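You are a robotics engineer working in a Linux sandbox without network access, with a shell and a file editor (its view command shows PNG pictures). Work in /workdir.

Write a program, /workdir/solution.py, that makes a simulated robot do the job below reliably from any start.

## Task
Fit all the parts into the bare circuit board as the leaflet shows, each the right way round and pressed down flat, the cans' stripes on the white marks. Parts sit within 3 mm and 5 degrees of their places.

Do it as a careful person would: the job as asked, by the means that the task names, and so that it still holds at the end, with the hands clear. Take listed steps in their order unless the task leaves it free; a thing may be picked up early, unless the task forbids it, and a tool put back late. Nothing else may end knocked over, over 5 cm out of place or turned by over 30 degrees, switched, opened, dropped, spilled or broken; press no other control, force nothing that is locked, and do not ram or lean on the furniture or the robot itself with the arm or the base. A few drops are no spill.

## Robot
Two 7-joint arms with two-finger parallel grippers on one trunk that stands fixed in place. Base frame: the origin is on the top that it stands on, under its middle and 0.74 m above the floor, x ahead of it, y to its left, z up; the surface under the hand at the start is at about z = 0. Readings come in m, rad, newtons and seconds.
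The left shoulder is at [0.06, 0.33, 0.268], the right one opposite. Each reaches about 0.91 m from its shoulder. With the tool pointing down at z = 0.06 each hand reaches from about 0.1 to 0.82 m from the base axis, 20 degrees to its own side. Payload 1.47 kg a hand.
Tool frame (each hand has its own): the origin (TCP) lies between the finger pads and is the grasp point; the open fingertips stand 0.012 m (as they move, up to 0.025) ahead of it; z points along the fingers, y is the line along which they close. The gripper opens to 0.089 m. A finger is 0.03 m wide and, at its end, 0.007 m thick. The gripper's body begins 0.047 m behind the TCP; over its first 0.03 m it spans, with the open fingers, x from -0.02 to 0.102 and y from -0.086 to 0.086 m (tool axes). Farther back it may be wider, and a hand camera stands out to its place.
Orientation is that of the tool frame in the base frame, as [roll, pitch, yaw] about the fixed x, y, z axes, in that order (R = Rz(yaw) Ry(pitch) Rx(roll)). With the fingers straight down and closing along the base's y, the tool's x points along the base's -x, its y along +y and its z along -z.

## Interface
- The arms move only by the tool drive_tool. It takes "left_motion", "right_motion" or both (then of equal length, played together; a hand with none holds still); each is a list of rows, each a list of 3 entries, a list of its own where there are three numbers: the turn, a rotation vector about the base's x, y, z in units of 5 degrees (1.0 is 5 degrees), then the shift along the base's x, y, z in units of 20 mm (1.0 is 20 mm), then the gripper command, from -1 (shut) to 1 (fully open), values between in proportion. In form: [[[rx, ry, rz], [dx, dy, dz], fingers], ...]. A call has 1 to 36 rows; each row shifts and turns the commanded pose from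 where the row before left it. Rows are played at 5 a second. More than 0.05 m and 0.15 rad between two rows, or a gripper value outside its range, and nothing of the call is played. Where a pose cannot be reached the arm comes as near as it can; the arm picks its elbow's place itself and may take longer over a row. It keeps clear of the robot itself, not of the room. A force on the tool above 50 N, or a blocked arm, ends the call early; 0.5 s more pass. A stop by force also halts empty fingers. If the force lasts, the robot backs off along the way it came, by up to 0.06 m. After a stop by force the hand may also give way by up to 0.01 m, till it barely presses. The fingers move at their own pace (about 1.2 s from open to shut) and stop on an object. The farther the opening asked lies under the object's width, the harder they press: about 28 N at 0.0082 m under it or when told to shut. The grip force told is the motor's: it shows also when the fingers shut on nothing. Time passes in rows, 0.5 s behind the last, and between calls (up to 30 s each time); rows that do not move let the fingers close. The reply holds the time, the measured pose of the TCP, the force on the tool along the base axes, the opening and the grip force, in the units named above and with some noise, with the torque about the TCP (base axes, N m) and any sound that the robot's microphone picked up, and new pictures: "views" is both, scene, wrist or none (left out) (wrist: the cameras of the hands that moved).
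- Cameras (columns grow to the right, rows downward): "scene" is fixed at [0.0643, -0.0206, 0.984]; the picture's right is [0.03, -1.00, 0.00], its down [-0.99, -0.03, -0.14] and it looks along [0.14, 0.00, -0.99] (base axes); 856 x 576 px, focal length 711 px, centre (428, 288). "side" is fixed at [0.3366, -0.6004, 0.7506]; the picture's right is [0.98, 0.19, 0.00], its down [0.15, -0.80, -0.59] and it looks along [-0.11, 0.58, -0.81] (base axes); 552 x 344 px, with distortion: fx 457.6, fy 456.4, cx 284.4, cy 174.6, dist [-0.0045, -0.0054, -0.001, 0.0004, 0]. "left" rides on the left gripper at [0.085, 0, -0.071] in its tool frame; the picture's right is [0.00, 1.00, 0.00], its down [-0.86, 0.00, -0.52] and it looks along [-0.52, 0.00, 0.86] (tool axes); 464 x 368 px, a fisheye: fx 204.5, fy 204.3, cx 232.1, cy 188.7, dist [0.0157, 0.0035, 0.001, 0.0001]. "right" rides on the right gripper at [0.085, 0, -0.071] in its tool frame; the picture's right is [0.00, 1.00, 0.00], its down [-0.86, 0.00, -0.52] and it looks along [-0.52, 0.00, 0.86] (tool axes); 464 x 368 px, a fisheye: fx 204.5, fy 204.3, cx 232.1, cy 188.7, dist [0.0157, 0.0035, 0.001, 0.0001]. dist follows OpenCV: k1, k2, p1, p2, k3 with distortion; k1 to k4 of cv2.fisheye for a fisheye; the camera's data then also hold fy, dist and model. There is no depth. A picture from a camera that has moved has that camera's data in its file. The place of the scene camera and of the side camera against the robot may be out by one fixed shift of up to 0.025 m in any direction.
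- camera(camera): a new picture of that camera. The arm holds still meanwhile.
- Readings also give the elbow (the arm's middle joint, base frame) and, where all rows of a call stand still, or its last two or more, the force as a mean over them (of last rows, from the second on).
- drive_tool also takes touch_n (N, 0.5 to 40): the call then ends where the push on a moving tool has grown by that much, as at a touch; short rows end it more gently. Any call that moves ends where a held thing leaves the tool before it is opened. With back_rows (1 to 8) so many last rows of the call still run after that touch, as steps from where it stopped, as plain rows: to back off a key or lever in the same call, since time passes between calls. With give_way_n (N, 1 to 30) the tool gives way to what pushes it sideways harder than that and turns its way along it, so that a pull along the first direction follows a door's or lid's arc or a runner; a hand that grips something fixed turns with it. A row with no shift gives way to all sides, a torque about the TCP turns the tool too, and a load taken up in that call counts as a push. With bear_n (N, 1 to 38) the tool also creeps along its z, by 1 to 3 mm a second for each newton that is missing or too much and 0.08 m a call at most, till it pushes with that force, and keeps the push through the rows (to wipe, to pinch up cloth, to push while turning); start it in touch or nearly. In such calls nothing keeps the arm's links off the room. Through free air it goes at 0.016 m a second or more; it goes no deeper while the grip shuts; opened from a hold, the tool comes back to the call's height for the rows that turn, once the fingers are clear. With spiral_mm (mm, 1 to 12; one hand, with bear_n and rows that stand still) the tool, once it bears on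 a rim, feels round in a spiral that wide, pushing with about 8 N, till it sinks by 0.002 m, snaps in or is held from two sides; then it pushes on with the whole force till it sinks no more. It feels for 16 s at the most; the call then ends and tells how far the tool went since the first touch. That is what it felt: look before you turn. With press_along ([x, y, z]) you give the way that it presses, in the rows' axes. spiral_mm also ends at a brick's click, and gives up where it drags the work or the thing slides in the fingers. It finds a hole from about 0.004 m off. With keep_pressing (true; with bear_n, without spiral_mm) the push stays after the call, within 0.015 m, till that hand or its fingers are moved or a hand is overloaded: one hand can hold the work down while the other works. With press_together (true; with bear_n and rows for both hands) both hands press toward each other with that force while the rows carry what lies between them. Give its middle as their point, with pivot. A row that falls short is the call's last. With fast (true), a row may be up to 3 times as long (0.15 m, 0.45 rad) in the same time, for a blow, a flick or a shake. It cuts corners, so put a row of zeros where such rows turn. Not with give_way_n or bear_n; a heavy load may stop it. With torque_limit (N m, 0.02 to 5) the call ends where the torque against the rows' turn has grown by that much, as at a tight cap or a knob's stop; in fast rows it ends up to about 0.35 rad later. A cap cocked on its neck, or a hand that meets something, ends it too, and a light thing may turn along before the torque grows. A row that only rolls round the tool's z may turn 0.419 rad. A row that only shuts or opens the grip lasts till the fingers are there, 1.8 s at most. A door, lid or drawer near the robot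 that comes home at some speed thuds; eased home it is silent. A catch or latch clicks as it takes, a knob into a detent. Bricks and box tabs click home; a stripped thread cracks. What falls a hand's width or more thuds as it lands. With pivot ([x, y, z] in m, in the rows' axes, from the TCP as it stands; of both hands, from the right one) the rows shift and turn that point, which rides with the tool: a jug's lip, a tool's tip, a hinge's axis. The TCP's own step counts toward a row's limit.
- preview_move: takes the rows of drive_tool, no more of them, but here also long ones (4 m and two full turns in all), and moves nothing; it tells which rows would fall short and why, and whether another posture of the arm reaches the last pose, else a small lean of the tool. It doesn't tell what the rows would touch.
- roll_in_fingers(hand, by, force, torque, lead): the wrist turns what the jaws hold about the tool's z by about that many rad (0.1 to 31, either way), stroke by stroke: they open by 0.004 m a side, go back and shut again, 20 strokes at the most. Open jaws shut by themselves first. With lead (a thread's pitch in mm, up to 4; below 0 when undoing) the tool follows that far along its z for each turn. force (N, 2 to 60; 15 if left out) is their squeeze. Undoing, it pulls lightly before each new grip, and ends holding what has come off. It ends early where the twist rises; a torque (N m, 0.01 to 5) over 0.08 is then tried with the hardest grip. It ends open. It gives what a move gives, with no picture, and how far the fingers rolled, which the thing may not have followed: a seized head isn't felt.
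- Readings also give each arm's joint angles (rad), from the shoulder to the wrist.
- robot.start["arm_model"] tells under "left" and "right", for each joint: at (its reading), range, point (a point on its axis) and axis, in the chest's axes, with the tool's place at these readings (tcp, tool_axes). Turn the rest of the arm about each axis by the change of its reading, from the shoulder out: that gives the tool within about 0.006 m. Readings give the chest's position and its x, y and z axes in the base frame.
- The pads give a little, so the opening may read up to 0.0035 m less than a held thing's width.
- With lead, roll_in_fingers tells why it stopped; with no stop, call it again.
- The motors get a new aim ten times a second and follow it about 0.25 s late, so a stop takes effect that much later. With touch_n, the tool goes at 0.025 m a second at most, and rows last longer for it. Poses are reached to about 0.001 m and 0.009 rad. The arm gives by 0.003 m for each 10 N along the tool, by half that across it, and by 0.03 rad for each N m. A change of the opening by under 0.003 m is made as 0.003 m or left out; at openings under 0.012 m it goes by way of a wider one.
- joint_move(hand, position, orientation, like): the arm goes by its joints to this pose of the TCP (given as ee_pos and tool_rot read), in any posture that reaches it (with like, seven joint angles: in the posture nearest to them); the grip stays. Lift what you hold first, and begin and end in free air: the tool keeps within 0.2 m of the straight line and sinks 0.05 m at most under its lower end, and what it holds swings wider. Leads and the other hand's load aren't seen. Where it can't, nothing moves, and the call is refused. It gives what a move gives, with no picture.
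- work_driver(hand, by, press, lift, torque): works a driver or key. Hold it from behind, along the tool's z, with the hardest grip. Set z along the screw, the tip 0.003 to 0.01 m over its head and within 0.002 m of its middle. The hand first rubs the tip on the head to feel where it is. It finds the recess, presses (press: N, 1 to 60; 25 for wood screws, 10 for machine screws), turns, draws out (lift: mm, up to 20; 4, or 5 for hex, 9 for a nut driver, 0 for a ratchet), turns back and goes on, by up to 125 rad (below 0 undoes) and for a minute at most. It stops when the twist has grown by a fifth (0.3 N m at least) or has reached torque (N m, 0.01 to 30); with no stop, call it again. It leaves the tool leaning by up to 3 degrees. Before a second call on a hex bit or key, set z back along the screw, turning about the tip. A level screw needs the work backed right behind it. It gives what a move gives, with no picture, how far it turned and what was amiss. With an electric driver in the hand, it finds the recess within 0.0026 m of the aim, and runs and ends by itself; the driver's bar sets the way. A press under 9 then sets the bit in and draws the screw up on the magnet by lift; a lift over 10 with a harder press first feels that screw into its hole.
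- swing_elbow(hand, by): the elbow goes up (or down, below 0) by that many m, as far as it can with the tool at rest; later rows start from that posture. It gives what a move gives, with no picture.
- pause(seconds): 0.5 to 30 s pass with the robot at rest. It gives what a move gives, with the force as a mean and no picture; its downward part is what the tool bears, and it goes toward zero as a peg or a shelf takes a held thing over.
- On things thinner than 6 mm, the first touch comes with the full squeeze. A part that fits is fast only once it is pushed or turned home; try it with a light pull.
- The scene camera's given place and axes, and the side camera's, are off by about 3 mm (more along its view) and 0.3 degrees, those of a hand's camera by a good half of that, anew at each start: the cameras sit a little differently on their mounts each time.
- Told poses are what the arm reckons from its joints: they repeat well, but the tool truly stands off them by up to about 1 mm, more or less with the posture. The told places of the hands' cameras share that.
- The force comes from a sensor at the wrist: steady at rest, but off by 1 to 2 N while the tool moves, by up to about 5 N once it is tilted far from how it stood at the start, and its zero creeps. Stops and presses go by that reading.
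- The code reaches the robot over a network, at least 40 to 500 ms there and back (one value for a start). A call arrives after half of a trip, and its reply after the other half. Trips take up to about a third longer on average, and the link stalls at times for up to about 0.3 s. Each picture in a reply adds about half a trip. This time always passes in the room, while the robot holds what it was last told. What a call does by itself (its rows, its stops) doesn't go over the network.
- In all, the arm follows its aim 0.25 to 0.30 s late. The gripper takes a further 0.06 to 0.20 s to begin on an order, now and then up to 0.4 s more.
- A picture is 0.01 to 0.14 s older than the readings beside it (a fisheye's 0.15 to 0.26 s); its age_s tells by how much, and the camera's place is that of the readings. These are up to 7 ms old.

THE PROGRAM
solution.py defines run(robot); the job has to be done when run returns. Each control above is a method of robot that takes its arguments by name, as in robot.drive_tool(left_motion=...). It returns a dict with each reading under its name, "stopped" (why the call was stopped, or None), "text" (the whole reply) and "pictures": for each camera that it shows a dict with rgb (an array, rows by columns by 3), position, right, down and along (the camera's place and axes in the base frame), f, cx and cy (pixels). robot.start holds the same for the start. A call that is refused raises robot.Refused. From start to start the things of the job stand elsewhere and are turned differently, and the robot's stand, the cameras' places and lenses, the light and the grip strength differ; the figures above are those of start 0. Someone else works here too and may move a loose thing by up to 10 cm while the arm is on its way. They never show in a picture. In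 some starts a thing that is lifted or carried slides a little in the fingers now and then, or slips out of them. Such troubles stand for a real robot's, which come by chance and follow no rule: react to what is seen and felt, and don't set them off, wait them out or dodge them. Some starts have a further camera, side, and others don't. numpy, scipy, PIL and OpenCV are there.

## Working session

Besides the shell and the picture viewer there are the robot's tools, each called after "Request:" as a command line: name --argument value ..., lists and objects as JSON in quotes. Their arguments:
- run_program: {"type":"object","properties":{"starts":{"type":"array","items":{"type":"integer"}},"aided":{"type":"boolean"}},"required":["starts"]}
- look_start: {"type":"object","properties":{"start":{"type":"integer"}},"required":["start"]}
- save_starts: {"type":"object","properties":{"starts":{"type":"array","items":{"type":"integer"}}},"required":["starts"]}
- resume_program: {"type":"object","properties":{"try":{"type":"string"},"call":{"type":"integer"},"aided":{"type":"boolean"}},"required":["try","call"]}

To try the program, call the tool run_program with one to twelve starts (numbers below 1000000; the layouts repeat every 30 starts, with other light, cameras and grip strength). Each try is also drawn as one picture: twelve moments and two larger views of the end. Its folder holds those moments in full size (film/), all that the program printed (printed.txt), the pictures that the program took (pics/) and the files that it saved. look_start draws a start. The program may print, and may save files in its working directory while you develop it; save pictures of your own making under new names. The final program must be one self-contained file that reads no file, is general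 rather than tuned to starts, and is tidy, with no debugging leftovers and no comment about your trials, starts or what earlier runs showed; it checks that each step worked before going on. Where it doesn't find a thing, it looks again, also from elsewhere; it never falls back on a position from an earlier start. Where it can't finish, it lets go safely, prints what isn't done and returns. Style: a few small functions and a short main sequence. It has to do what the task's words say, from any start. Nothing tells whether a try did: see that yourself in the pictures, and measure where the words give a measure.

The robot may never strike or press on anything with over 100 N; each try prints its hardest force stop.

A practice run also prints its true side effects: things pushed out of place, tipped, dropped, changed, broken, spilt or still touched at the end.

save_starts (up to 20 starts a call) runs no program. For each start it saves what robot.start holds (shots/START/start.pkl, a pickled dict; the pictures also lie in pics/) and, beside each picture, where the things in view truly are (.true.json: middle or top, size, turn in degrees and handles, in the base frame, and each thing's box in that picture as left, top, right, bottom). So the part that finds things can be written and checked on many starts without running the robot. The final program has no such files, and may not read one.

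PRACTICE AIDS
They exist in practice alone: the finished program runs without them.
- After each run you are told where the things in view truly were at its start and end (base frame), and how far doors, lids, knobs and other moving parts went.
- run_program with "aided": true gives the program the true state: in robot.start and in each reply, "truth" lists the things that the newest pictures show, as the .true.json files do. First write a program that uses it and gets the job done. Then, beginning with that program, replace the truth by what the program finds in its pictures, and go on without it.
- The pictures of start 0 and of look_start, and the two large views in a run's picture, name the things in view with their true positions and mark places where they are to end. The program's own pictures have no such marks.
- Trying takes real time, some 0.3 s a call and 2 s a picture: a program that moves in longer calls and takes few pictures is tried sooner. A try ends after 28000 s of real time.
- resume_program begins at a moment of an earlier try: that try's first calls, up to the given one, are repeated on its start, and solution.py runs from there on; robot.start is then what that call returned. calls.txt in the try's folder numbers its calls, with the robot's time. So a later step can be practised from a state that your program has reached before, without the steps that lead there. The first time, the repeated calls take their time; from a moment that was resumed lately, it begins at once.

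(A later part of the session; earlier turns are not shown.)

```bash
cd /workdir && cat src/e_hand.py src/f_bench.py src/g_grip.py
```

```text
# ---------------------------------------------------------------- the hands

DOWN = turn(Y, 180)
WIDEST = 89 * MM
SHOULDERS = {1: np.array([0.06, 0.33]), -1: np.array([0.06, -0.33])}
Grip = namedtuple("Grip", "held width")  # held: the part's pose in the tool's frame


class Trouble(Exception):
    """A step did not go as planned."""


def pointing_down(place, yaw=0, pitch=0):
    return pose(place, turn(Z, yaw) @ turn(Y, pitch) @ DOWN)


def backed(tool, distance):
    return tool @ pose(-distance * Z)


def raised(tool):
    """The tool drawn back along its fingers to the height at which it travels."""
    return backed(tool, max(HUB[2] - tool[2, 3], 0) / max(-tool[2, 2], 0.5))


def fingertip(opening):
    """How far the fingertips stand ahead of the tool's origin."""
    return np.interp(opening / MM, [30, 45, 60, 89], [25, 23.7, 21, 12.5]) * MM


def fingers(opening, stroke=0):
    """The fingers' pads, shanks and links in the tool's frame, with the room they need to open by a stroke."""
    tip, half = fingertip(opening) / MM, opening / MM / 2
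    return [box(None, width, (side * half, side * (half + thick + stroke / MM / 2))[::side], (tip - back, tip - front))
            for side in (1, -1)
            for width, thick, front, back in ((30, 7, 0, 38), (19, 13, 6.5, 38), (22, 19, 38, 50), (26, 36, 50, 70))]


class Hand:
    """One arm: its readings, the pose it was last sent to, its camera's mount, and the board as it sees it."""

    def __init__(self, robot, name, side):
        self.robot, self.name, self.side = robot, name, side
        self.mount, self.board, self.grip, self.asked = np.zeros(6), None, None, WIDEST
        self.rest = pointing_down([0.33, 0.55 * side, 0.30], 50 * side)
        self.read(robot.start)
        self.aim = self.tool

    def read(self, reply):
        axes = Rotation.from_euler("xyz", reply[self.name + "_tool_rot"]).as_matrix()
        self.tool = pose(reply[self.name + "_ee_pos"], axes)
        self.force, self.opening = np.array(reply[self.name + "_contact_force"]), reply[self.name + "_opening"]

    def rows(self, goals, pace, turning):
        rows, fingers_at = [], float(np.clip(2 * self.asked / WIDEST - 1, -1, 1))
        for start, goal in zip([self.aim, *goals], goals):
            shift, angle = goal[:3, 3] - start[:3, 3], np.degrees(turn_between(start, goal))
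            count = int(max(np.linalg.norm(shift) / pace, np.linalg.norm(angle) / turning)) + 1
            rows += [[(angle / 5 / count).tolist(), (shift / 0.02 / count).tolist(), fingers_at]] * count
        return rows

    def drive(self, goals, pace=40 * MM, **options):
        """Go through some poses; the reply is returned. A part that leaves the fingers is a trouble."""
        rows = self.rows(goals, pace, 8)
        for first in range(0, len(rows), 36):
            reply = self.robot.drive_tool(**{self.name + "_motion": rows[first:first + 36]}, **options)
            if reply["stopped"]:
                break
        self.read(reply)
        self.aim = self.tool if reply["stopped"] else goals[-1]
        if self.grip and self.opening < max(self.grip.width - 5 * MM, 1 * MM):
            self.grip = None
            raise Trouble("the part slipped out of the fingers")
        return reply

    def move(self, *goals, pace=40 * MM, **options):
        """Go through some poses in free air, and check the arrival."""
        self.drive(goals, pace, **options)
        shift, angle = self.aim[:3, 3] - self.tool[:3, 3], turn_between(self.tool, self.aim)
        self.aim = nudged(self.tool, np.r_[shift.clip(-0.7 * MM, 0.7 * MM), angle.clip(-0.006, 0.006)])
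        if np.linalg.norm(goals[-1][:3, 3] - self.tool[:3, 3]) > 4 * MM or np.linalg.norm(angle) > 0.06:
            raise Trouble(f"the {self.name} hand did not get where it was sent")

    def heading(self, tool):
        """The tool's yaw from the arm's own direction, in degrees along the range that the wrist can turn."""
        _, _, z, w = Rotation.from_matrix(tool[:3, :3] @ DOWN.T).as_quat()
        out = tool[:2, 3] - SHOULDERS[self.side]
        return (self.side * np.degrees(2 * np.arctan2(z, w) - np.arctan2(out[1], out[0])) + 15) % 360 - 15

    def route(self, start, goal):
        """Up, across and down; a large turn is made over the middle of the bench, the way the wrist allows."""
        yaw = self.heading(pose(HUB, goal[:3, :3])) - self.heading(pose(HUB, start[:3, :3]))
        turning = [pose(HUB, turn(Z, self.side * yaw * part) @ start[:3, :3]) for part in (0, 1 / 3, 2 / 3, 1)]
        return [raised(start), *(turning if abs(yaw) > 100 else []), raised(goal), goal]

    def travel(self, goal):
        self.move(*self.route(self.aim, goal))

    def strain(self, tool):
        """How awkward a pose is: near the arm's foot, at arm's length, or at the end of the wrist's range."""
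        out = np.linalg.norm(tool[:2, 3] - SHOULDERS[self.side])
        room = min(np.linalg.norm(carried(tool, [0.1, 0, -0.07])[:2] - foot) for foot in SHOULDERS.values())
        wound = abs(self.heading(tool) - 165) > 160
        return 3 * max(0.25 - out, 0) + max(out - 0.62, 0) + 5 * max(0.13 - room, 0) + 0.15 * wound

    def can_reach(self, *goals):
        way = [step for start, goal in zip([self.aim, *goals], goals) for step in self.route(start, goal)]
        try:
            preview = self.robot.preview_move(**{self.name + "_motion": self.rows(way, 1, 179)})
        except self.robot.Refused:
            return False
        return "every row is in reach" in preview["text"]

    def open(self, width):
        self.grip, self.asked = None, width
        self.drive([self.aim])

    def close(self, grip):
        self.open(0)
        if abs(self.opening - grip.width) > 4 * MM:
            self.open(min(max(self.opening, grip.width) + 8 * MM, WIDEST))
            raise Trouble("the fingers did not close on the part as planned")
        self.grip = grip._replace(width=self.opening)

    def fingers(self):
        return [(solid, self.tool) for solid in fingers(max(self.opening, 0))]

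    def look(self):
        """A picture of the hand's camera once the arm has settled, without the fingers."""
        self.drive([self.aim] * 3)
        picture = self.robot.camera(camera=self.name)["pictures"][self.name]
        return View(picture, self.mount).without(self.fingers())


# ---------------------------------------------------------------- the bench

LOOKOUTS = [(0.27, 0.20, 0), (0.33, 0.31, 10), (0.26, 0.33, 50), (0.32, 0.14, 0)]  # x, y and yaw of the left hand
STROKE = 6 * MM  # how much wider than a part the fingers open in a tight place


class Bench:
    """The two hands and what they know: the mats, the loose parts by the site each is meant for, the seated ones."""

    def __init__(self, robot):
        self.hands = [Hand(robot, "right", -1), Hand(robot, "left", 1)]
        self.mats, self.loose, self.seated = [], {}, []

    def other(self, hand):
        return self.hands[hand is self.hands[0]]

    def make_way_for(self, hand):
        other = self.other(hand)
        if np.linalg.norm((other.aim - other.rest)[:3, 3]) > 0.02:
            other.travel(other.rest)

    def parts(self, hand, but=None):
        return ([(site.kind.hull, frame) for site, frame in self.loose.items() if site is not but]
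                + [(site.kind.hull, hand.board @ seat(site)) for site in self.seated])

    def ground(self, hand):
        return [(box(None, 2000, 2000, (-30, 0)), pose())] + self.mats + [(solid, hand.board) for solid in HOLDER]

    def obstacles(self, hand, but):
        """All that a hand must keep off; behind the mats that is the room of the leaning leaflet."""
        edge = max(carried(frame, solid.corners)[:, 0].max() for solid, frame in self.ground(hand)[1:])
        leaflet = box(None, (0, 300), 1000, (-100, 320)), pose((edge + 0.03) * X, turn(Y, 30))
        return [*self.parts(hand, but), *self.ground(hand), leaflet]


def calibrate(hand):
    """Find the board, then fit its pose and the camera's mount to views of it from many sides."""
    for x, y in ((0.30, 0), (0.30, 0.1), (0.30, -0.1), (0.24, 0)):
        hand.travel(pointing_down([x, y, 0.15]))
        views = [hand.look()]
        board = find_board(views[0])
        if board is not None:
            break
    else:
        raise Trouble("the board was not found")
    for x, y, yaw, pitch in ((0.035, 0, 0, 25), (0.035, 0, 0, -20), (0.02, 0.07, 0, 0), (0.02, -0.07, 0, 0),
                             (0.01, 0, 90, 0), (0, 0, 180, 0)):
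        hand.move(pointing_down(board[:3, 3] + [x, y, 0.075], yaw * hand.side, pitch))
        views.append(hand.look())
    hand.board, hand.mount, count = fit_board(views, board, hand.mount, (6 * MM, 3 * MM, 1 * MM), 1)
    if count < 50:
        raise Trouble("the board's pads did not show well enough")


def look_round(hand, lookouts):
    views = []
    for x, y, yaw in lookouts:
        hand.travel(pointing_down([x, y * hand.side, HUB[2]], yaw * hand.side))
        views.append(hand.look())
    return views


def survey(bench):
    """Calibrate both hands, and find the mats and the parts that stand in them, the larger ones first."""
    views = []
    for hand in bench.hands:
        bench.make_way_for(hand)
        hand.asked = WIDEST
        calibrate(hand)
        views += look_round(hand, LOOKOUTS)
    bench.mats = find_mats(views)
    for site in sorted(LEAFLET, key=lambda site: -site.kind.size.prod()):
        frame = find_standing(site.kind, views, bench.mats, hand.board) if bench.mats else None
        if frame is not None:
            bench.loose[site] = frame
            views = [view.without([(site.kind.hull, frame)]) for view in views]


# ---------------------------------------------------------------- gripping

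def grip_at(kind, place, axes):
    """The grip with the fingertips at a place on a part and the tool's axes so, centred on what the pads meet."""
    tips = pose(place, axes)
    solids = [carried(inverse(tips), solid.corners) for solid in kind.whole]
    met = np.concatenate([corners[:, 1] for corners in solids
                          if (corners.min(0) < [13 * MM, 1, -1 * MM]).all() and corners[:, 0].max() > -13 * MM])
    width = met.max() - met.min()
    return Grip(inverse(tips @ pose([0, met.min() + width / 2, -fingertip(width)])), width)


def upright_grips(kind, tip):
    """The four grips from a part's top, each with a cost; the best closes on its sides and sees its front."""
    return [(cost, grip_at(kind, tip * Z, turn(Z, angle) @ DOWN))
            for cost, angle in ((0, 90), (0.04, 270), (0.12, 0), (0.12, 180))]


def clearance(tool, width, obstacles, stroke=STROKE):
    """The least gap between the obstacles and a hand that closes on a part of some width, or opens from it."""
    points = []
    for solid in [*fingers(width, stroke), box(None, (-20, 110), 172, (-150, -47))]:
        low, high = solid.corners.min(0), solid.corners.max(0)
        step = max(2.5 * MM, (high - low).min() / 8)
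        ticks = [np.linspace(*ends, int((ends[1] - ends[0]) / step) + 2) for ends in zip(low, high)]
        points.append(np.stack(np.meshgrid(*ticks), -1).reshape(-1, 3))
    near = [thing for thing in obstacles if gaps(carried(tool, [0, 0, 0]), [thing]) < 0.2]
    return gaps(carried(tool, np.vstack(points)), near).min()


def tightness(gap):
    """The cost of a gap between a hand and other things; an overlap costs most."""
    return 0.05 * max(1.5 - gap / MM, 0) + 0.5 * max(-gap / MM, 0)


def choose(bench, options):
    """The cheapest of some options, each (cost, hand, grip, the tool's poses), that its hand can reach."""
    for cost, hand, grip, tools in sorted(options, key=lambda option: option[0])[:8]:
        bench.make_way_for(hand)
        if cost < 3 and hand.can_reach(*tools):
            return hand, grip
    raise Trouble("no grip is in reach")


def grip_options(bench, hands, site, grips, frames):
    """Each hand with each grip, priced for holding the part at all of some poses."""
    options = []
    for hand in hands:
        obstacles = bench.obstacles(hand, site)
        for cost, grip in grips:
            tools = [frame(hand) @ inverse(grip.held) for frame in frames]
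            cost += max(map(hand.strain, tools)) + 0.01 * (hand.aim[2, 3] > 0.25)
            cost += sum(tightness(clearance(tool, grip.width, obstacles)) for tool in tools)
            options.append((cost, hand, grip, tools))
    return options


def hovering(tool):
    return backed(tool, max(0.09 - tool[2, 3], 0.02))


def grasp(bench, hand, site, grip):
    """Go down over a loose part, feeling for what may be in the way, close on it and lift it."""
    tool = bench.loose[site] @ inverse(grip.held)
    roomy = clearance(tool, grip.width, bench.obstacles(hand, site), 2 * STROKE) > 0
    hand.open(grip.width + STROKE * (1 + roomy))
    hand.travel(hovering(tool))
    hand.move(tool, pace=10 * MM, touch_n=8)
    hand.close(grip)
    home = bench.loose.pop(site)
    hand.move(backed(tool, 12 * MM), pace=6 * MM)
    return home


def take_standing(bench, site):
    """Look closely at a part in its mat and pick it up; the hand and the part's place in the mat are returned."""
    kind, seen = site.kind, bench.loose[site]
    places = [lambda hand: seen, lambda hand: hand.board @ seat(site)]
    hand, grip = choose(bench, grip_options(bench, bench.hands, site, upright_grips(kind, kind.tip), places))
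    hand.asked = WIDEST
    hand.travel(hovering(seen @ inverse(grip.held)))
    del bench.loose[site]
    frame = confirm_standing(kind, seen, hand.look().without(bench.parts(hand)), hand.board)
    if frame is None:
        raise Trouble("the part no longer stands where it was")
    bench.loose[site] = frame
    if np.linalg.norm(turn_between(seen, frame)) > 0.5:
        raise Trouble("the part faces another way than it seemed to")
    return hand, grasp(bench, hand, site, grip)
```

```bash
cd /workdir && cat src/h_insert.py src/j_job.py dev/z0.py dev/z1.py dev/t.py
```

```text
# ---------------------------------------------------------------- inserting

SEATED, MISSED, STUCK = "seated", "missed", "stuck"
OFFSETS = sorted((np.array([x, y, 0]) * 1.15 * MM for x in range(-2, 3) for y in range(-2, 3)), key=np.linalg.norm)


def press(hand, goal, unloaded, deepest):
    """Push down toward a pose in short steps that lean against the arm's give, until the part snaps home.

    Pins that stand on the board don't sink as the force grows; pins in their holes do."""
    inward = unit(SHOULDERS[hand.side] - goal[:2, 3])
    force, first_touch, outcome = np.zeros(3), None, None
    while outcome is None:
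        step = np.r_[-2.3 * MM * Z, 0, 0, 0]
        if force[2] > 2:
            step[:2] = 0.12 * MM * force[:2] + 0.46 * MM * inward
            step[3:] = 0.7 * turn_between(hand.tool, goal)
        reply = hand.drive([nudged(hand.aim, step)])
        force, height = hand.force - unloaded, hand.tool[2, 3] - goal[2, 3]
        if first_touch is None and force[2] > 3:
            first_touch = height
        if "snap" in reply["text"]:
            outcome = SEATED
        elif force[2] > 16 and first_touch - height < 0.035 * MM * force[2]:
            outcome = MISSED
        elif force[2] > 42 or height < -deepest or reply["stopped"] or hand.aim[2, 3] < goal[2, 3] - 0.04:
            outcome = STUCK
    hand.drive([hand.tool], pace=4 * MM)
    return outcome


def feel_in(hand, site, held, offsets):
    """Try the held part in its holes, at one offset after another while its pins miss them."""
    goal = hand.board @ seat(site) @ inverse(held)
    hand.travel(pose(0.03 * Z) @ goal)
    unloaded, height = hand.force, 2 * PIN
    margin = -carried(inverse(held), fingertip(hand.grip.width) * Z)[2]
    for offset in offsets:
        hand.move(pose(offset + height * Z) @ goal, pace=10 * MM)
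        outcome = press(hand, goal, unloaded, min(-margin - 0.5 * MM, 4 * MM))
        if outcome != MISSED:
            return outcome
        height = hand.tool[2, 3] - goal[2, 3] + 3 * MM
        hand.drive([pose(4 * MM * Z) @ hand.aim])
    return MISSED


def let_go(hand):
    hand.open(min(max(hand.opening, 0) + STROKE, WIDEST))
    hand.move(backed(hand.aim, 0.02), pace=10 * MM)
    hand.move(raised(hand.aim))


def push_home(hand, site):
    """Press on the top of a part whose pins are in their holes, with the shut fingers."""
    top = hand.board @ seat(site) @ pose(site.kind.high[2] * Z)
    goal = backed(pose(top[:3, 3], hand.aim[:3, :3]), fingertip(0))
    hand.open(0)
    hand.travel(backed(goal, 2 * PIN))
    outcome = press(hand, goal, hand.force, 4 * MM)
    height = hand.tool[2, 3] - goal[2, 3]
    hand.move(raised(hand.aim))
    return outcome == SEATED or abs(height) < 1.2 * MM


def put_back(bench, hand, site, home):
    """Stand the held part in its holes in the mat again, to be gripped anew."""
    goal = home @ inverse(hand.grip.held)
    hand.travel(pose(2 * PIN * Z) @ goal)
    hand.drive([goal], pace=2 * MM, touch_n=6)
    bench.loose[site] = home
    let_go(hand)


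def check_roll(hand, site):
    """Over the site, see by its stripe whether a can has rolled in the fingers."""
    hand.travel(pose(0.03 * Z) @ hand.board @ seat(site) @ inverse(hand.grip.held))
    view = hand.look()
    frame = roll_of_can(site.kind, hand.tool @ hand.grip.held, view)
    roll = np.degrees(turn_between(hand.grip.held, inverse(hand.tool) @ frame)[2])
    hand.grip = hand.grip._replace(held=pose(axes=turn(Z, roll)) @ hand.grip.held)


def insert(bench, hand, site):
    """Seat the held part and let go of it."""
    outcome = feel_in(hand, site, hand.grip.held, OFFSETS[:13])
    if outcome == MISSED:
        raise Trouble("the pins did not find their holes")
    let_go(hand)
    if outcome == STUCK and not push_home(hand, site):
        raise Trouble("the part did not go home")
    bench.seated.append(site)


# ---------------------------------------------------------------- the job

def fit(bench, site):
    """Fetch the part for a site and seat it, starting afresh after each trouble."""
    for _ in range(3):
        home = None
        try:
            if site not in bench.loose:
                raise Trouble("lost")
            hand, home = take_standing(bench, site)
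            if site.kind in (BLACK_CAN, BROWN_CAN):
                check_roll(hand, site)
            insert(bench, hand, site)
            return
        except Trouble as trouble:
            print(f"{site.name}: {trouble}")
            for hand in bench.hands:
                if hand.grip:
                    put_back(bench, hand, site, home)
                hand.move(raised(hand.aim))


def run(robot):
    bench = Bench(robot)
    survey(bench)
    for site in LEAFLET:
        fit(bench, site)
    for hand in bench.hands:
        bench.make_way_for(hand)
    missing = [f"{site.kind.name} {site.name}" for site in LEAFLET if site not in bench.seated]
    print("Not fitted: " + ", ".join(missing) if missing else "All parts are fitted.")


# ================= dev tracing
import pickle,sys,time,traceback
np.set_printoptions(precision=1,suppress=True,linewidth=200)
LOG=[];OUT=open('trace.txt','w');STATE=dict(t=0,truth=[],site=None);SHORT=[]
def P(*a): print('[%4.0f]'%STATE['t'],*a,file=OUT,flush=True)
def desc(F,ref=None):
    ref=pose(axes=turn(Z,-90)) if ref is None else ref
    return '%s%s'%((F[:3,3]-ref[:3,3])*1000,np.degrees(turn_between(ref,F)))
def wrap(name,after=None,before=None,owner=None):
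    f=getattr(owner,name) if owner else globals()[name]
    def w(*a,**k):
        if before: before(*a,**k)
        r=f(*a,**k)
        if after: after(r,*a,**k)
        return r
    if owner: setattr(owner,name,w)
    else: globals()[name]=w
class Spy:
    def __init__(s,robot): s.r=robot;s.start=robot.start;s.Refused=robot.Refused;s.n=0
    def __getattr__(s,name):
        f=getattr(s.r,name)
        def call(**k):
            s.n+=1
            try: r=f(**k)
            except s.Refused as e: P('REFUSED',name,e);raise
            STATE['t']=r.get('time',STATE['t']);STATE['reply']=r
            if r.get('truth'): STATE['truth']=r['truth']
            if r.get('stopped'): P('STOPPED',s.n,r['stopped'][:150])
            for l in r['text'].split('\n'):
                if l.startswith('heard') and 'snap' not in l: P(l[:100])
            if name=='preview_move' and 'every row is in reach' not in r['text']: P('PREVIEW',r['text'][:300].replace('\n',' '))
            return r
        return call
def _look(view,hand):
    c=sys._getframe(2).f_code.co_name;r=STATE['reply']
    LOG.append(dict(tag=(STATE['site'],c),arm=hand.name,pictures=r['pictures'],truth=r.get('truth'),tool=hand.tool,opening=hand.opening,mount=hand.mount,board=hand.board,grip=hand.grip and tuple(hand.grip),time=STATE['t'],n=hand.robot.n,
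        loose={s.name:f for s,f in STATE['bench'].loose.items()},seated=[s.name for s in STATE['bench'].seated],mats=[(s.corners.max(0)[:2]*2,f) for s,f in STATE['bench'].mats]))
wrap('look',_look,owner=Hand)
wrap('__init__',lambda r,b,robot:STATE.update(bench=b),owner=Bench)
wrap('calibrate',lambda r,h:P('cal',h.name,desc(h.board),h.mount[:3]*1000,np.degrees(h.mount[3:])*10))
def _fit(b,site): STATE['site']=site.name;STATE['tries']=0;STATE['notes']=[];P('=====',site.name,'call',b.hands[0].robot.n)
def _fitted(r,b,site):
    if STATE['tries']!=1 or STATE['notes'] or site not in b.seated: SHORT.append('%s:%d%s'%(site.name,STATE['tries'],','.join(STATE['notes'])))
wrap('fit',_fitted,_fit)
wrap('choose',lambda r,b,o:P('choose',r[0].name,[(round(c,2),h.name[0],round(h.heading(t[0])),round(g.width*1000),g is r[1] and h is r[0]) for c,h,g,t in sorted(o,key=lambda o:o[0])[:4]]))
wrap('confirm_standing',lambda r,k,seen,v,b:P('confirm',desc(seen),'->',r is not None and desc(r)))
wrap('close',lambda r,h,g:P('closed',g.width*1000,h.opening*1000,desc(h.tool,h.aim),h.force),owner=Hand)
wrap('roll_of_can',lambda r,k,f,v:P('roll',desc(r,f),[(t['yaw'],t['centre']) for t in STATE['truth'] if 'can' in t['name'] and np.linalg.norm(t['centre']-r[:3,3])<0.025]))
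def _press(r,h,goal,un,deep):
    STATE['tries']+=1;P('press',r,desc(h.tool,goal),'path',' '.join('%.1f/%.0f'%((z-goal[2,3])*1000,f-un[2]) for z,f in STATE['path'][:-1]))
    if r==STUCK: STATE['notes'].append('stuck')
wrap('press',_press,lambda *a:STATE.update(path=[]))
wrap('read',lambda r,h,reply:STATE.setdefault('path',[]).append((h.tool[2,3],h.force[2])),owner=Hand)
def _trouble(s,*a):
    Exception.__init__(s,*a);P('TROUBLE',*a,[f.name for f in traceback.extract_stack()[-8:-1] if f.name!='w'])
Trouble.__init__=_trouble
_run=run
def run(robot):
    spy=Spy(robot);t=time.process_time()
    try: _run(spy)
    finally:
        pickle.dump(LOG,open('log.pkl','wb'));print(' '.join(SHORT),'cpu %.0f'%(time.process_time()-t))
SRC=dict(K1=(.198,-.223),BZ=(.198,.163),T2=(.198,.225),J1=(.198,.287),C5=(.198,-.285),C6=(.198,-.347),F1=(.26,.225),F2=(.26,.287),C1=(.26,.163),C2=(.322,.225),C3=(.322,.287),U1=(.26,-.223),Q1=(.322,-.232),Q2=(.322,-.338),C4=(.26,-.347),L1=(.26,-.291),T1=(.322,.16))
def _homes(r,b):
    P('survey',{s.name:desc(f) for s,f in b.loose.items()})
    b.loose={s:pose([*SRC[s.name],MAT_TOP],turn(Z,-90)) for s in LEAFLET}
wrap('survey',_homes)
import pickle,sys,glob,time
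for f in sorted(glob.glob('/workdir/src/[a-y]_*.py')): exec(compile(open(f).read(),f,'exec'))
np.set_printoptions(precision=2,suppress=True,linewidth=200)
SRC=dict(K1=(.198,-.223),BZ=(.198,.163),T2=(.198,.225),J1=(.198,.287),C5=(.198,-.285),C6=(.198,-.347),F1=(.26,.225),F2=(.26,.287),C1=(.26,.163),C2=(.322,.225),C3=(.322,.287),U1=(.26,-.223),Q1=(.322,-.232),Q2=(.322,-.338),C4=(.26,-.347),L1=(.26,-.291),T1=(.322,.16))
SITE={s.name:s for s in LEAFLET}
def pics(run): return [r for r in pickle.load(open('/workdir/runs/%s/log.pkl'%run,'rb')) if r.get('tag') and r.get('pictures')]
g=lambda r:list(r['pictures'].values())[0]
def tool(r,arm): return pose(r[arm+'_ee_pos'],Rotation.from_euler('xyz',r[arm+'_tool_rot']).as_matrix())
def sheet(ims,cols,f):
    n=max(i.shape[0] for i in ims);m=max(i.shape[1] for i in ims);rows=-(-len(ims)//cols);M=np.zeros((rows*n,cols*m,3),np.uint8)
    for k,i in enumerate(ims): M[k//cols*n:k//cols*n+i.shape[0],k%cols*m:k%cols*m+i.shape[1]]=i
    cv2.imwrite(f,M[...,::-1])
def overlay(kind,frame,view,n=300,others=(),margin=0.004,text=None,gamma=0.75):
    mid=carried(frame,kind.middle);ahead=unit(mid-view.place);a=unit(np.cross(ahead,view.axes[:,1]));b=np.cross(ahead,a)
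    t=np.linspace(-1,1,n)*(kind.radius+margin);P=mid+np.dstack(np.meshgrid(t,t))@np.array([a,b])
    im=(255*(np.clip(view.sample(P),0,255)/255)**gamma).astype(np.uint8);rays=unit(P-view.place)
    for sol,fr,col in [(kind.whole,frame,(0,255,255))]+[(s,f,(255,0,255)) for s,f in others]:
        f=cast(sol,fr,view.place,rays)[0].reshape(n,n);e=np.zeros((n,n),bool);e[1:]|=f[1:]!=f[:-1];e[:,1:]|=f[:,1:]!=f[:,:-1]
        im[e]=(0.45*im[e]+0.55*np.array(col)).astype(np.uint8)
    if text: im=np.ascontiguousarray(im);cv2.putText(im,text,(3,14),0,0.45,(255,255,0),1)
    return im
import os
CAL=pickle.load(open('/workdir/dev/cal.pkl','rb')) if os.path.exists('/workdir/dev/cal.pkl') else {}
def home(k): return pose([*SRC[k],MAT_TOP],turn(Z,-90))
def wire(view,things,scale=2,gamma=0.7):
    im=np.ascontiguousarray(cv2.resize((255*(view.rgb/255)**gamma).astype(np.uint8),None,fx=scale,fy=scale,interpolation=cv2.INTER_CUBIC))
    for s,F in things:
        C=s.corners;on=np.abs(C@s.normals.T-s.offsets)<2e-5
        for i in range(len(C)):
            for j in range(i):
                if (on[i]&on[j]).sum()>=2:
                    p=view.pixels(carried(F,np.linspace(C[i],C[j],12)));cv2.polylines(im,[((p+.5)*scale*16-8).astype(np.int32)],False,(255,255,0),1,cv2.LINE_AA,4)
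    return im
def evid(kind,frame,view,n=110):
    mid=carried(frame,kind.middle);view=view.weighed(kind,mid);ahead=unit(mid-view.place);a=unit(np.cross(ahead,view.axes[:,1]));b=np.cross(ahead,a)
    t=np.linspace(-1,1,n)*(kind.radius+.004);P=mid+np.dstack(np.meshgrid(t,t))@np.array([a,b])
    im=np.clip(view.sample(P),0,255).astype(np.uint8);f=cast(kind.body,frame,view.place,unit(P-view.place))[0].reshape(n,n)
    mats=np.array([kind.materials.index(s.material) for s in kind.body]);r,c=view.cells(P)
    E=np.where(f>=0,view.evidence[mats[f//6],r,c],view.evidence[mats].max(0)[r,c])*view.open[r,c]
    e=np.repeat(np.clip((E+2)*64,0,255).astype(np.uint8)[...,None],3,2)
    m=np.zeros((n,n),bool);m[1:]|=f[1:]//6!=f[:-1]//6;m[:,1:]|=f[:,1:]//6!=f[:,:-1]//6;e[m]=(255,0,0)
    return np.vstack([im[::-1,::-1],e[::-1,::-1]])
def view_of(r):
    return View(g(r),r['mount']).without([(s,r['tool']) for s in fingers(max(r['opening'],0))])
```

```bash
cd /workdir && cat runs/018_start1/trace.txt | cut -c1-420 | head -150; cat dev/v16.py dev/v14.py
```

```text
[  32] cal right [245.5 -31.5  19.5][-0.  0. -0.] [-0.6 -0.1 -0.7] [-0.8  1.3  0.8]
[  91] cal left [245.5 -29.3  20. ][ 0.  -0.1  0.3] [ 0.5  0.9 -0.5] [-4.1  1.9 -1.4]
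[ 115] survey {'T1': '[322.2 160.1  14. ][ 0.   0.  -0.2]', 'Q1': '[ 326.3 -340.4   14. ][ 0.   0.  -4.3]', 'Q2': '[ 328.3 -232.8   14. ][  -0.    -0.  -177.6]', 'C4': '[ 259.7 -348.6   14. ][0.  0.  0.8]', 'L1': '[ 260.1 -292.6   14. ][ 0.   0.  -3.3]', 'U1': '[ 260.5 -224.    14. ][0.  0.  0.1]', 'C1': '[260.1 163.3  14. ][0.  0.  0.6]', 'C2': '[321.8 225.1  14. ][ 0.   0.  -1.3]', 'C3': '[321.4 288.2  14. ][0.  0.
[ 115] ===== K1 call 68
[ 115] choose left [(np.float64(0.2), 'l', 166, 15, True), (np.float64(0.34), 'l', -14, 15, False), (np.float64(0.43), 'r', 128, 15, False), (np.float64(0.43), 'r', 308, 15, False)]
[ 135] confirm [ 198. -223.   14.][0. 0. 0.] -> [ 198.9 -222.7   14. ][-0.   0.   0.1]
[ 144] closed 15.400000000000002 15.100000000000001 [-0.2 -0.   0.1][-0.1 -0.2  0. ] [-0.2  0.3  0. ]
[ 161] press seated [-0.7 -0.2  0.2][-0.1 -0.2 -0.1] path 9.6/-0 7.5/0 6.1/3 5.4/6 4.9/10 4.3/12 3.7/15 3.0/18 2.6/22 0.2/22
[ 165] ===== BZ call 93
[ 170] choose right [(np.float64(0.01), 'r', 74, 12, True), (np.float64(0.05), 'r', 254, 12, False), (np.float64(0.1), 'l', 50, 12, False), (np.float64(0.13), 'r', 164, 12, False)]
[ 177] confirm [198. 163.  14.][0. 0. 0.] -> [198.  161.6  14. ][ 0. -0. -0.]
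[ 186] closed 12.0 12.4 [0.2 0.3 0.5][ 0.2 -0.  -0.2] [0.2 3.1 0.3]
[ 199] press seated [0.3 0.5 1.1][ 0.3 -0.  -0.1] path 10.1/-0 7.6/-0 6.3/2 5.0/5 3.6/8 1.4/6
[ 203] ===== T2 call 115
[ 203] choose right [(np.float64(0.09), 'r', 256, 19, True), (np.float64(0.12), 'r', 166, 14, False), (np.float64(0.14), 'r', 76, 19, False), (np.float64(0.27), 'r', -14, 15, False)]
[ 214] confirm [198. 225.  14.][0. 0. 0.] -> [199.1 224.1  14. ][-0.  -0.  -0.6]
[ 223] closed 19.0 19.3 [-0.1  0.   0.5][ 0.3 -0.   0.1] [0.2 0.9 0.1]
[ 237] press seated [0.6 1.2 0.9][ 0.1 -0.2 -0.1] path 9.6/0 8.2/1 5.9/3 4.8/5 2.4/5 0.9/6
[ 241] ===== J1 call 136
[ 241] choose right [(np.float64(1.23), 'r', 257, 16, True), (np.float64(1.31), 'r', 167, 12, False), (np.float64(1.46), 'r', -13, 12, False), (np.float64(1.54), 'l', 197, 16, False)]
[ 247] confirm [198. 287.  14.][0. 0. 0.] -> [199.2 285.9  14. ][-0.   0.  -1.7]
[ 256] closed 16.000000000000004 16.0 [-0.2  0.4 -0.1][0.  0.1 0.1] [ 0.3  0.8 -0.4]
[ 272] press missed [0.7 2.  5.7][ 0.4 -0.  -0.1] path 9.5/0 7.5/0 6.8/4 6.7/11 6.2/14 5.7/18 5.7/24 5.7/29 5.7/32
[ 280] press missed [-0.2  1.3  6.4][-0.4 -0.2 -0.1] path 7.0/2 6.4/7 6.2/12 6.0/17
[ 290] press missed [ 0.2 -0.2  6.5][-0.3 -0.2 -0.1] path 7.1/0 6.5/6 6.3/10 6.2/14 6.1/20
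[ 299] press missed [-0.2  2.   6.4][-0.2  0.2 -0.1] path 6.7/1 6.4/5 6.2/9 6.0/15 5.9/19
[ 308] press missed [0.9 0.5 6.6][-0.3 -0.2  0.3] path 7.1/0 6.8/5 6.4/10 6.3/14 6.1/19 6.0/23
[ 318] press missed [-0.1 -0.4  7.2][ 0.1 -0.2 -0.3] path 7.4/0 7.0/4 6.7/9 6.5/14 6.4/19
[ 330] press missed [-0.3  2.3  6.7][-0.   0.1 -0.3] path 7.8/0 6.7/3 6.5/8 6.2/11 6.0/17 5.9/22 5.7/28 5.7/33
[ 342] press missed [ 2.3 -0.2  7. ][-0.   0.4 -0.4] path 7.5/0 7.1/4 6.5/10 6.3/14 6.3/19 6.1/23 6.1/28 6.0/33
[ 352] press missed [1.  1.4 6.7][-0.3 -0.3  0. ] path 7.8/-0 6.9/3 6.6/8 6.2/13 6.0/17 5.9/21
[ 361] press missed [-1.5  0.7  6.9][-0.2 -0.2  0. ] path 7.5/0 6.8/4 6.4/10 6.3/12 6.3/19
[ 370] press missed [ 0.7 -2.1  7.4][-0.  -0.3 -0.1] path 8.2/0 7.2/4 6.8/10 6.7/15 6.7/20
[ 380] press missed [1.  2.8 6.5][-0.3 -0.3  0. ] path 8.5/0 6.5/2 6.0/7 6.0/12 5.9/14 5.8/22
[ 389] press missed [ 2.1 -0.1  6.8][-0.4 -0.1 -0.1] path 7.8/0 6.8/5 6.5/11 6.4/14 6.2/20
[ 390] TROUBLE the pins did not find their holes ['_run_code', '<module>', 'run', 'run', 'fit', 'insert']
[ 402] choose right [(np.float64(1.23), 'r', 259, 16, True), (np.float64(1.31), 'r', 169, 12, False), (np.float64(1.46), 'r', -11, 12, False), (np.float64(1.54), 'l', 196, 16, False)]
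[ 406] confirm [199.2 285.9  14. ][-0.   0.  -1.7] -> [198.6 285.3  14. ][-0.  -0.  -1.3]
[ 416] closed 16.000000000000004 16.0 [-0.5  0.7  0.6][ 0.1 -0.1  0.1] [0.  2.4 1. ]
[ 428] press missed [-0.1  0.   7.1][-0.2 -0.2  0. ] path 9.9/0 8.0/0 7.0/3 7.0/12 7.0/16
[ 437] press missed [-0.7  0.1  6.8][-0.2 -0.   0. ] path 7.9/0 6.9/3 6.8/8 6.8/15 6.8/22
[ 445] press missed [-0.1 -1.   6.8][-0.2  0.1  0.2] path 7.7/0 6.7/3 6.6/9 6.6/17
[ 455] press missed [-0.3  1.6  6.4][-0.4 -0.1  0. ] path 7.6/1 6.8/4 6.6/8 6.0/13 5.9/19 5.9/26
[ 463] press missed [ 1.3 -0.1  7. ][-0.2 -0.3  0. ] path 7.4/0 6.9/7 6.9/12 6.9/18
[ 471] press missed [ 0.3 -1.2  6.8][-0.2 -0.2  0. ] path 7.9/1 6.8/3 6.6/8 6.6/16
[ 480] press missed [-0.   1.6  6.7][-0.3  0.4  0.2] path 7.7/0 6.7/4 6.3/8 6.3/13 6.1/22
[ 487] press missed [ 2.8 -1.   7.1][-0.  -0.1 -0.1] path 7.4/0 6.8/4 6.7/11 6.7/16
[ 496] press missed [2.5 0.5 6.9][-0.  -0.   0.3] path 8.2/0 6.7/3 6.7/9 6.7/15 6.7/22
[ 504] press missed [-1.   0.3  6.6][-0.2 -0.3  0. ] path 7.8/0 6.7/3 6.6/8 6.6/17
[ 511] press missed [ 1.1 -1.8  6.9][-0.2 -0.2 -0.1] path 7.3/0 6.8/5 6.6/11 6.6/16
[ 519] press missed [-0.4  2.3  6.8][-0.3 -0.5  0.1] path 7.9/0 6.8/3 6.8/10 6.8/17
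[ 527] press missed [2.9 0.5 6.8][-0.2 -0.   0.1] path 7.4/0 6.7/4 6.7/11 6.7/16
[ 528] TROUBLE the pins did not find their holes ['_run_code', '<module>', 'run', 'run', 'fit', 'insert']
[ 533] STOPPED 378 stopped in row 7 (right hand): the force on the tool changed by as much as was asked; the commanded pose now lies on the row's line, as far along as t
[ 539] choose right [(np.float64(1.23), 'r', 259, 16, True), (np.float64(1.31), 'r', 169, 12, False), (np.float64(1.46), 'r', -11, 12, False), (np.float64(1.54), 'l', 197, 16, False)]
[ 544] confirm [198.6 285.3  14. ][-0.  -0.  -1.3] -> [186.4 284.6  14. ][ -0.   -0.  -79.5]
[ 544] TROUBLE the part faces another way than it seemed to ['_run_code', '<module>', 'run', 'run', 'fit', 'take_standing']
[ 547] ===== C5 call 389
[ 558] choose left [(np.float64(0.06), 'l', 257, 26, True), (np.float64(0.14), 'l', 167, 10, False), (np.float64(0.29), 'l', -13, 10, False), (np.float64(0.35), 'r', 198, 26, False)]
[ 571] confirm [ 198. -285.   14.][0. 0. 0.] -> [ 198.2 -284.8   14. ][   0.    -0.  -178.4]
[ 571] TROUBLE the part faces another way than it seemed to ['_run_code', '<module>', 'run', 'run', 'fit', 'take_standing']
[ 574] choose left [(np.float64(0.01), 'l', 259, 26, True), (np.float64(0.27), 'l', 169, 10, False), (np.float64(0.28), 'l', -11, 10, False), (np.float64(0.32), 'r', 196, 26, False)]
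[ 578] confirm [ 198.2 -284.8   14. ][   0.    -0.  -178.4] -> [ 198.2 -284.7   14. ][   0.    -0.  -178.9]
[ 587] closed 25.600000000000005 25.9 [-0.6  0.7 -0.4][-0.2 -0.   0.1] [-0.7  0.3  0. ]
[ 610] press seated [ 0.9  0.1 -0.3][-0.1  0.1  0.1] path 10.0/-0 7.7/-0 6.7/3 4.9/6 4.9/9 4.7/16 3.0/15 2.8/18 -0.3/15
[ 614] ===== C6 call 423
[ 614] choose left [(np.float64(1.45), 'l', 258, 26, True), (np.float64(1.72), 'r', 173, 26, False), (np.float64(1.85), 'l', 78, 26, False), (np.float64(2.14), 'l', 168, 10, False)]
[ 627] confirm [ 198. -347.   14.][0. 0. 0.] -> [ 198.6 -346.8   14. ][-0.   0.   4.6]
[ 636] closed 25.600000000000005 26.5 [-0.5  0.  -0.1][-0.1 -0.1  0.1] [-0.6  1.8  0.1]
[ 649] press missed [-0.3 -0.3  6.5][-0.3 -0.4  0.1] path 9.9/0 7.7/1 6.6/3 6.5/8 6.6/12 6.4/16
[ 659] press missed [-0.9 -0.   6.4][-0.2 -0.1  0. ] path 7.6/1 6.5/4 6.4/8 6.4/12 6.3/16 6.2/19
[ 668] press missed [-1.  -1.   6.4][-0.3 -0.4  0. ] path 7.3/0 6.2/3 6.2/9 6.1/13 6.2/16
[ 688] press stuck [-0.8  0.6  1.7][-0.8 -0.1  0.1] path 7.7/0 6.6/3 5.8/6 5.4/9 4.8/13 3.9/15 3.4/17 3.0/22 2.5/25 1.8/30 1.7/32 1.7/37 1.7/42 1.7/44
[ 707] press missed [ 0.1 -0.6  0.9][-0.1 -0.  -0.1] path 10.0/0 7.2/-0 5.3/0 2.6/0 1.1/1 1.0/7 0.9/10 0.7/14 0.6/18
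[ 708] ===== F1 call 492
[ 718] choose right [(np.float64(0.01), 'r', 70, 19, True), (np.float64(0.05), 'r', 250, 19, False), (np.float64(0.07), 'l', 28, 19, False), (np.float64(0.11), 'l', 208, 19, False)]
[ 725] confirm [260. 225.  14.][0. 0. 0.] -> [260.1 223.4  14. ][0.  0.  1.7]
[ 734] closed 19.0 19.3 [-0.6  0.5  0.3][ 0.2 -0.1 -0. ] [0.5 1.2 0.7]
[ 757] press stuck [ 0.4  1.6 -1.7][ 0.1 -0.   0.1] path 9.4/0 7.7/1 6.6/5 5.8/9 5.5/11 5.2/15 4.0/17 3.7/20 2.8/24 1.6/26 0.6/28 -0.2/30 -1.5/31 -1.6/37
[ 775] press missed [2.1 0.1 3. ][ 0.2  0.2 -0.1] path 9.6/0 7.0/0 5.0/-0 2.9/1 2.8/5 2.7/9 2.6/15 2.5/18
[ 776] TROUBLE the part did not go home ['_run_code', '<module>', 'run', 'run', 'fit', 'insert']
[ 778] TROUBLE lost ['_run_module_as_main', '_run_code', '<module>', 'run', 'run', 'fit']
[ 780] TROUBLE lost ['_run_module_as_main', '_run_code', '<module>', 'run', 'run', 'fit']
[ 783] ===== F2 call 541
[ 783] choose right [(np.float64(0.07), 'r', 252, 19, True), (np.float64(0.13), 'r', 72, 19, False), (np.float64(0.15), 'r', 162, 6, False), (np.float64(0.19), 'l', 192, 19, False)]
[ 795] confirm [260. 287.  14.][0. 0. 0.] -> [260.4 285.8  14. ][-0.  -0.   0.1]
[ 804] closed 19.0 18.700000000000003 [-0.6  0.5  0.4][-0.1  0.  -0.3] [0.  1.6 0.3]
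[ 822] STOPPED 564 stopped in row 1 (right hand): the force on the tool passed its limit at 50 N (the readings are from after the stop); the commanded pose is now the me
[ 823] press stuck [ 0.6  1.3 -1.6][0.3 0.  0. ] path 9.7/-0 8.0/1 6.6/6 6.1/9 5.5/14 4.9/17 4.2/20 3.5/22 2.4/24 0.8/26 -1.6/0
[ 840] press missed [0.4 1.  1.4][-0.  0.  0.] path 9.6/-0 7.4/0 5.5/0 3.2/0 1.3/2 1.1/8 1.1/12 0.9/18
[ 841] TROUBLE the part did not go home ['_run_code', '<module>', 'run', 'run', 'fit', 'insert']
[ 843] TROUBLE lost ['_run_module_as_main', '_run_code', '<module>', 'run', 'run', 'fit']
[ 845] TROUBLE lost ['_run_module_as_main', '_run_code', '<module>', 'run', 'run', 'fit']
[ 848] ===== C1 call 586
[ 848] choose right [(np.float64(0.0), 'r', 68, 16, True), (np.float64(0.01), 'l', 40, 16, False), (np.float64(0.04), 'r', 248, 16, False), (np.float64(0.05), 'l', 220, 16, False)]
[ 859] confirm [260. 163.  14.][0. 0. 0.] -> [260.  161.5  14. ][-0.  -0.   1.6]
[ 868] closed 16.0 16.0 [-0.6  0.2  0.3][ 0.2 -0.2 -0.2] [-0.2  2.5  0.6]
[ 873] roll [ 0.4 -0.1  0.7][-0.   0.   8.2] [(-91.0, [0.286, 0.02, 0.06])]
[ 895] press stuck [ 0.5  1.5 -6.8][ 0.  -0.1 -0.1] path 10.2/-1 8.0/0 8.0/8 6.6/6 6.5/14 6.5/19 6.4/23 6.0/28 5.0/29 3.2/31 -0.3/26 -0.3/32 -3.6/28 -3.7/34 -6.8/29
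[ 910] press missed [0.9 2.2 6.3][ 0.2 -0.3 -0.1] path 9.6/0 7.4/0 6.0/2 5.8/8 5.8/12 5.9/19
[ 912] TROUBLE the part did not go home ['_run_code', '<module>', 'run', 'run', 'fit', 'insert']
[ 914] TROUBLE lost ['_run_module_as_main', '_run_code', '<module>', 'run', 'run', 'fit']
[ 916] TROUBLE lost ['_run_module_as_main', '_run_code', '<module>', 'run', 'run', 'fit']
[ 918] ===== C2 call 635
[ 918] choose right [(np.float64(0.0), 'r', 65, 16, True), (np.float64(0.01), 'l', 22, 16, False), (np.float64(0.04), 'r', 245, 16, False), (np.float64(0.05), 'l', 202, 16, False)]
[ 924] confirm [322. 225.  14.][0. 0. 0.] -> [322.6 223.6  14. ][-0.   0.  -0.7]
[ 933] closed 16.0 16.0 [ 0.  -0.   0.9][ 0.3  0.1 -0.3] [-0.3  2.9  1. ]
[ 938] roll [ 0.2  0.  -0.8][ 0.  0. 15.] [(-89.0, [0.261, 0.021, 0.059])]
[ 950] press missed [0.6 0.5 6.7][-0.2  0.1 -0.2] path 10.1/-0 7.4/0 6.8/5 6.8/11 6.7/16 6.7/21
[ 958] press missed [-0.8  0.4  6.8][ 0.1 -0.2 -0.2] path 7.5/0 6.9/5 6.9/12 6.9/17
[ 967] press missed [0.6 2.  6.8][-0.2  0.  -0. ] path 8.6/1 6.7/2 6.7/10 6.9/16 6.8/20
[ 975] press missed [0.5 2.1 6.7][-0.2  0.  -0. ] path 7.9/1 6.7/5 6.7/12 6.7/17
[ 983] press missed [1.6 0.1 6.5][ 0.1 -0.1 -0. ] path 7.2/0 6.7/5 6.7/11 6.7/18
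[ 991] press missed [-0.3  0.1  6.6][-0.2  0.1 -0. ] path 7.1/0 6.7/5 6.7/11 6.7/18
[ 998] press missed [-0.5  1.8  6.7][ 0.1 -0.2 -0. ] path 7.2/0 6.7/4 6.7/11 6.7/16
[1006] press missed [1.5 0.1 6.5][-0.1 -0.  -0. ] path 7.2/0 6.5/4 6.5/12 6.5/17
[1014] press missed [1.8 2.1 6.3][ 0. -0. -0.] path 7.2/0 6.3/6 6.3/12 6.3/17
[1022] press missed [-1.9  1.4  6.5][-0.1  0.1 -0. ] path 6.6/0 6.6/6 6.5/11 6.5/20
[1029] press missed [ 0.7 -0.2  6.5][-0.3  0.2 -0. ] path 7.1/-0 6.5/3 6.5/10 6.5/16
[1038] press missed [-0.   3.2  6.4][ 0.1 -0.2 -0. ] path 7.1/-0 6.5/6 6.5/11 6.5/16 6.4/23
[1048] press missed [3.  2.1 6.4][ 0.1  0.2 -0. ] path 7.3/-1 6.5/5 6.5/11 6.5/16 6.4/25
[1049] TROUBLE the pins did not find their holes ['_run_code', '<module>', 'run', 'run', 'fit', 'insert']
[1054] STOPPED 746 stopped in row 7 (right hand): the force on the tool changed by as much as was asked; the commanded pose now lies on the row's line, as far along as t
[1060] choose right [(np.float64(0.0), 'r', 65, 16, True), (np.float64(0.01), 'l', 21, 16, False), (np.float64(0.04), 'r', 245, 16, False), (np.float64(0.05), 'l', 201, 16, False)]
[1065] confirm [322.6 223.6  14. ][-0.   0.  -0.7] -> False
[1065] TROUBLE the part no longer stands where it was ['_run_code', '<module>', 'run', 'run', 'fit', 'take_standing']
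[1068] TROUBLE lost ['_run_module_as_main', '_run_code', '<module>', 'run', 'run', 'fit']
[1070] ===== C3 call 759
[1076] choose left [(np.float64(0.01), 'l', 9, 16, True), (np.float64(0.05), 'l', 189, 16, False), (np.float64(0.05), 'r', 67, 16, False), (np.float64(0.09), 'r', 247, 16, False)]
[1082] confirm [322. 287.  14.][0. 0. 0.] -> [322.2 287.2  14. ][-0.   0.   0.5]
[1090] closed 16.0 16.0 [-0.3  0.1  0.5][0.3 0.1 0.1] [-0.3  0.5 -1.1]
[1096] roll [ 0.2 -0.3 -0.5][ 0.   0.  -0.9] [(-90.0, [0.236, 0.022, 0.06])]
[1109] press seated [0.  0.5 0.2][-0.1 -0.2  0.1] path 9.9/0 7.8/1 6.2/3 5.2/7 4.0/10 3.0/13 0.2/9
[1113] ===== U1 call 785
[1113] choose left [(np.float64(0.12), 'l', 160, 6, True), (np.float64(0.21), 'r', 118, 6, False), (np.float64(0.27), 'l', 340, 6, False), (np.float64(0.28), 'r', 298, 6, False)]
[1120] confirm [ 260. -223.   14.][0. 0. 0.] -> False
[1120] TROUBLE the part no longer stands where it was ['_run_code', '<module>', 'run', 'run', 'fit', 'take_standing']
[1124] TROUBLE lost ['_run_module_as_main', '_run_code', '<module>', 'run', 'run', 'fit']
[1126] TROUBLE lost ['_run_module_as_main', '_run_code', '<module>', 'run', 'run', 'fit']
[1128] ===== Q1 call 795
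[1128] choose left [(np.float64(0.0), 'l', 65, 56, True), (np.float64(0.01), 'r', 21, 56, False), (np.float64(0.04), 'l', 245, 56, False), (np.float64(0.05), 'r', 201, 56, False)]
[1134] confirm [ 322. -232.   14.][0. 0. 0.] -> [ 325.1 -231.7   14. ][ 0.   0.  -0.4]
[1143] closed 56.00000000000001 56.0 [-0.  -0.1  0.4][-0.2  0.1  0.1] [-0.2  0.7 -0.4]
[1164] press seated [ 0.4 -0.9  1. ][ 0.9 -0.1  0.1] path 9.8/0 8.0/0 6.5/4 5.9/7 5.6/11 5.0/14 3.7/15 3.2/20 1.3/19 1.2/25 1.0/30
[1168] ===== Q2 call 821
[1173] choose right [(np.float64(0.13), 'r', 88, 12, True), (np.float64(0.13), 'r', 268, 12, False), (np.float64(0.22), 'l', 158, 12, False), (np.float64(0.37), 'l', 338, 12, False)]
[1178] confirm [ 322. -338.   14.][0. 0. 0.] -> [ 327.6 -337.    14. ][  -0.     0.  -179.9]
[1178] TROUBLE the part faces another way than it seemed to ['_run_code', '<module>', 'run', 'run', 'fit', 'take_standing']
[1181] choose right [(np.float64(0.12), 'r', 268, 12, True), (np.float64(0.12), 'r', 88, 12, False), (np.float64(0.28), 'l', 158, 12, False), (np.float64(0.38), 'l', 338, 12, False)]
[1194] confirm [ 327.6 -337.    14. ][  -0.     0.  -179.9] -> [ 327.8 -339.8   14. ][ -0.    0.  179.9]
exec(open('dev/t.py').read())
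ims=[]
for run in('018_start2',):
  seen=set()
  for r in pics(run):
    k,c=r['tag']
    if c=='take_standing' and k not in seen and k not in('F2','C2','C3','C6','T1'):
        seen.add(k);v=view_of(r);kind=SITE[k].kind
        F=refine(kind,pose((r['board'][:3,3]-[.245,-.03,.0196])*[1,1,0])@home(k),[v],[1,1,.01,.01,.01,3])
        ims.append(np.hstack([overlay(kind,F,v,260)[::-1,::-1],evid(kind,F,v,130)]))
sheet(ims,4,'v/a.png')
exec(open('dev/t.py').read())
for st in range(4,10):
    run='014_start%d'%st;V=[];t=time.time()
    for r in pics(run):
        if r['tag'][0]=='survey' and not(r['tag'][1]=='mid' and r['arm']=='left'):
            V.append(View(g(r),CAL[run,r['arm']][1]).without([(s,tool(r['read'],r['arm'])) for s in fingers(.088)]))
    mats=find_mats(V);B=CAL[run,'left'][0];out=[]
    print(st,[(f[:2,3]*1000,s.corners.max(0)[:2]*2000,np.degrees(np.arctan2(f[1,0],f[0,0])).round(1)) for s,f in mats],find_board(V[1])[:3,3])
    for s in sorted(LEAFLET,key=lambda s:-s.kind.size.prod()):
        F=find_standing(s.kind,V,mats,B)
        if F is None: out.append(s.name+':NONE');continue
        e=min((F[:2,3]-SRC[x.name] for x in LEAFLET if x.kind is s.kind),key=np.linalg.norm)
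        sc=showing(s.kind,agreement(s.kind,F[None],views_of(s.kind,carried(F,s.kind.middle),V))[0])
        out.append('%s %.0f %.0f° %.2f'%(s.name,np.linalg.norm(e)*1000,np.degrees(turn_between(B,F)[2]),sc))
        V=[v.without([(s.kind.hull,F)]) for v in V]
    print('  ',' | '.join(out),'%.1fs'%(time.time()-t))
```

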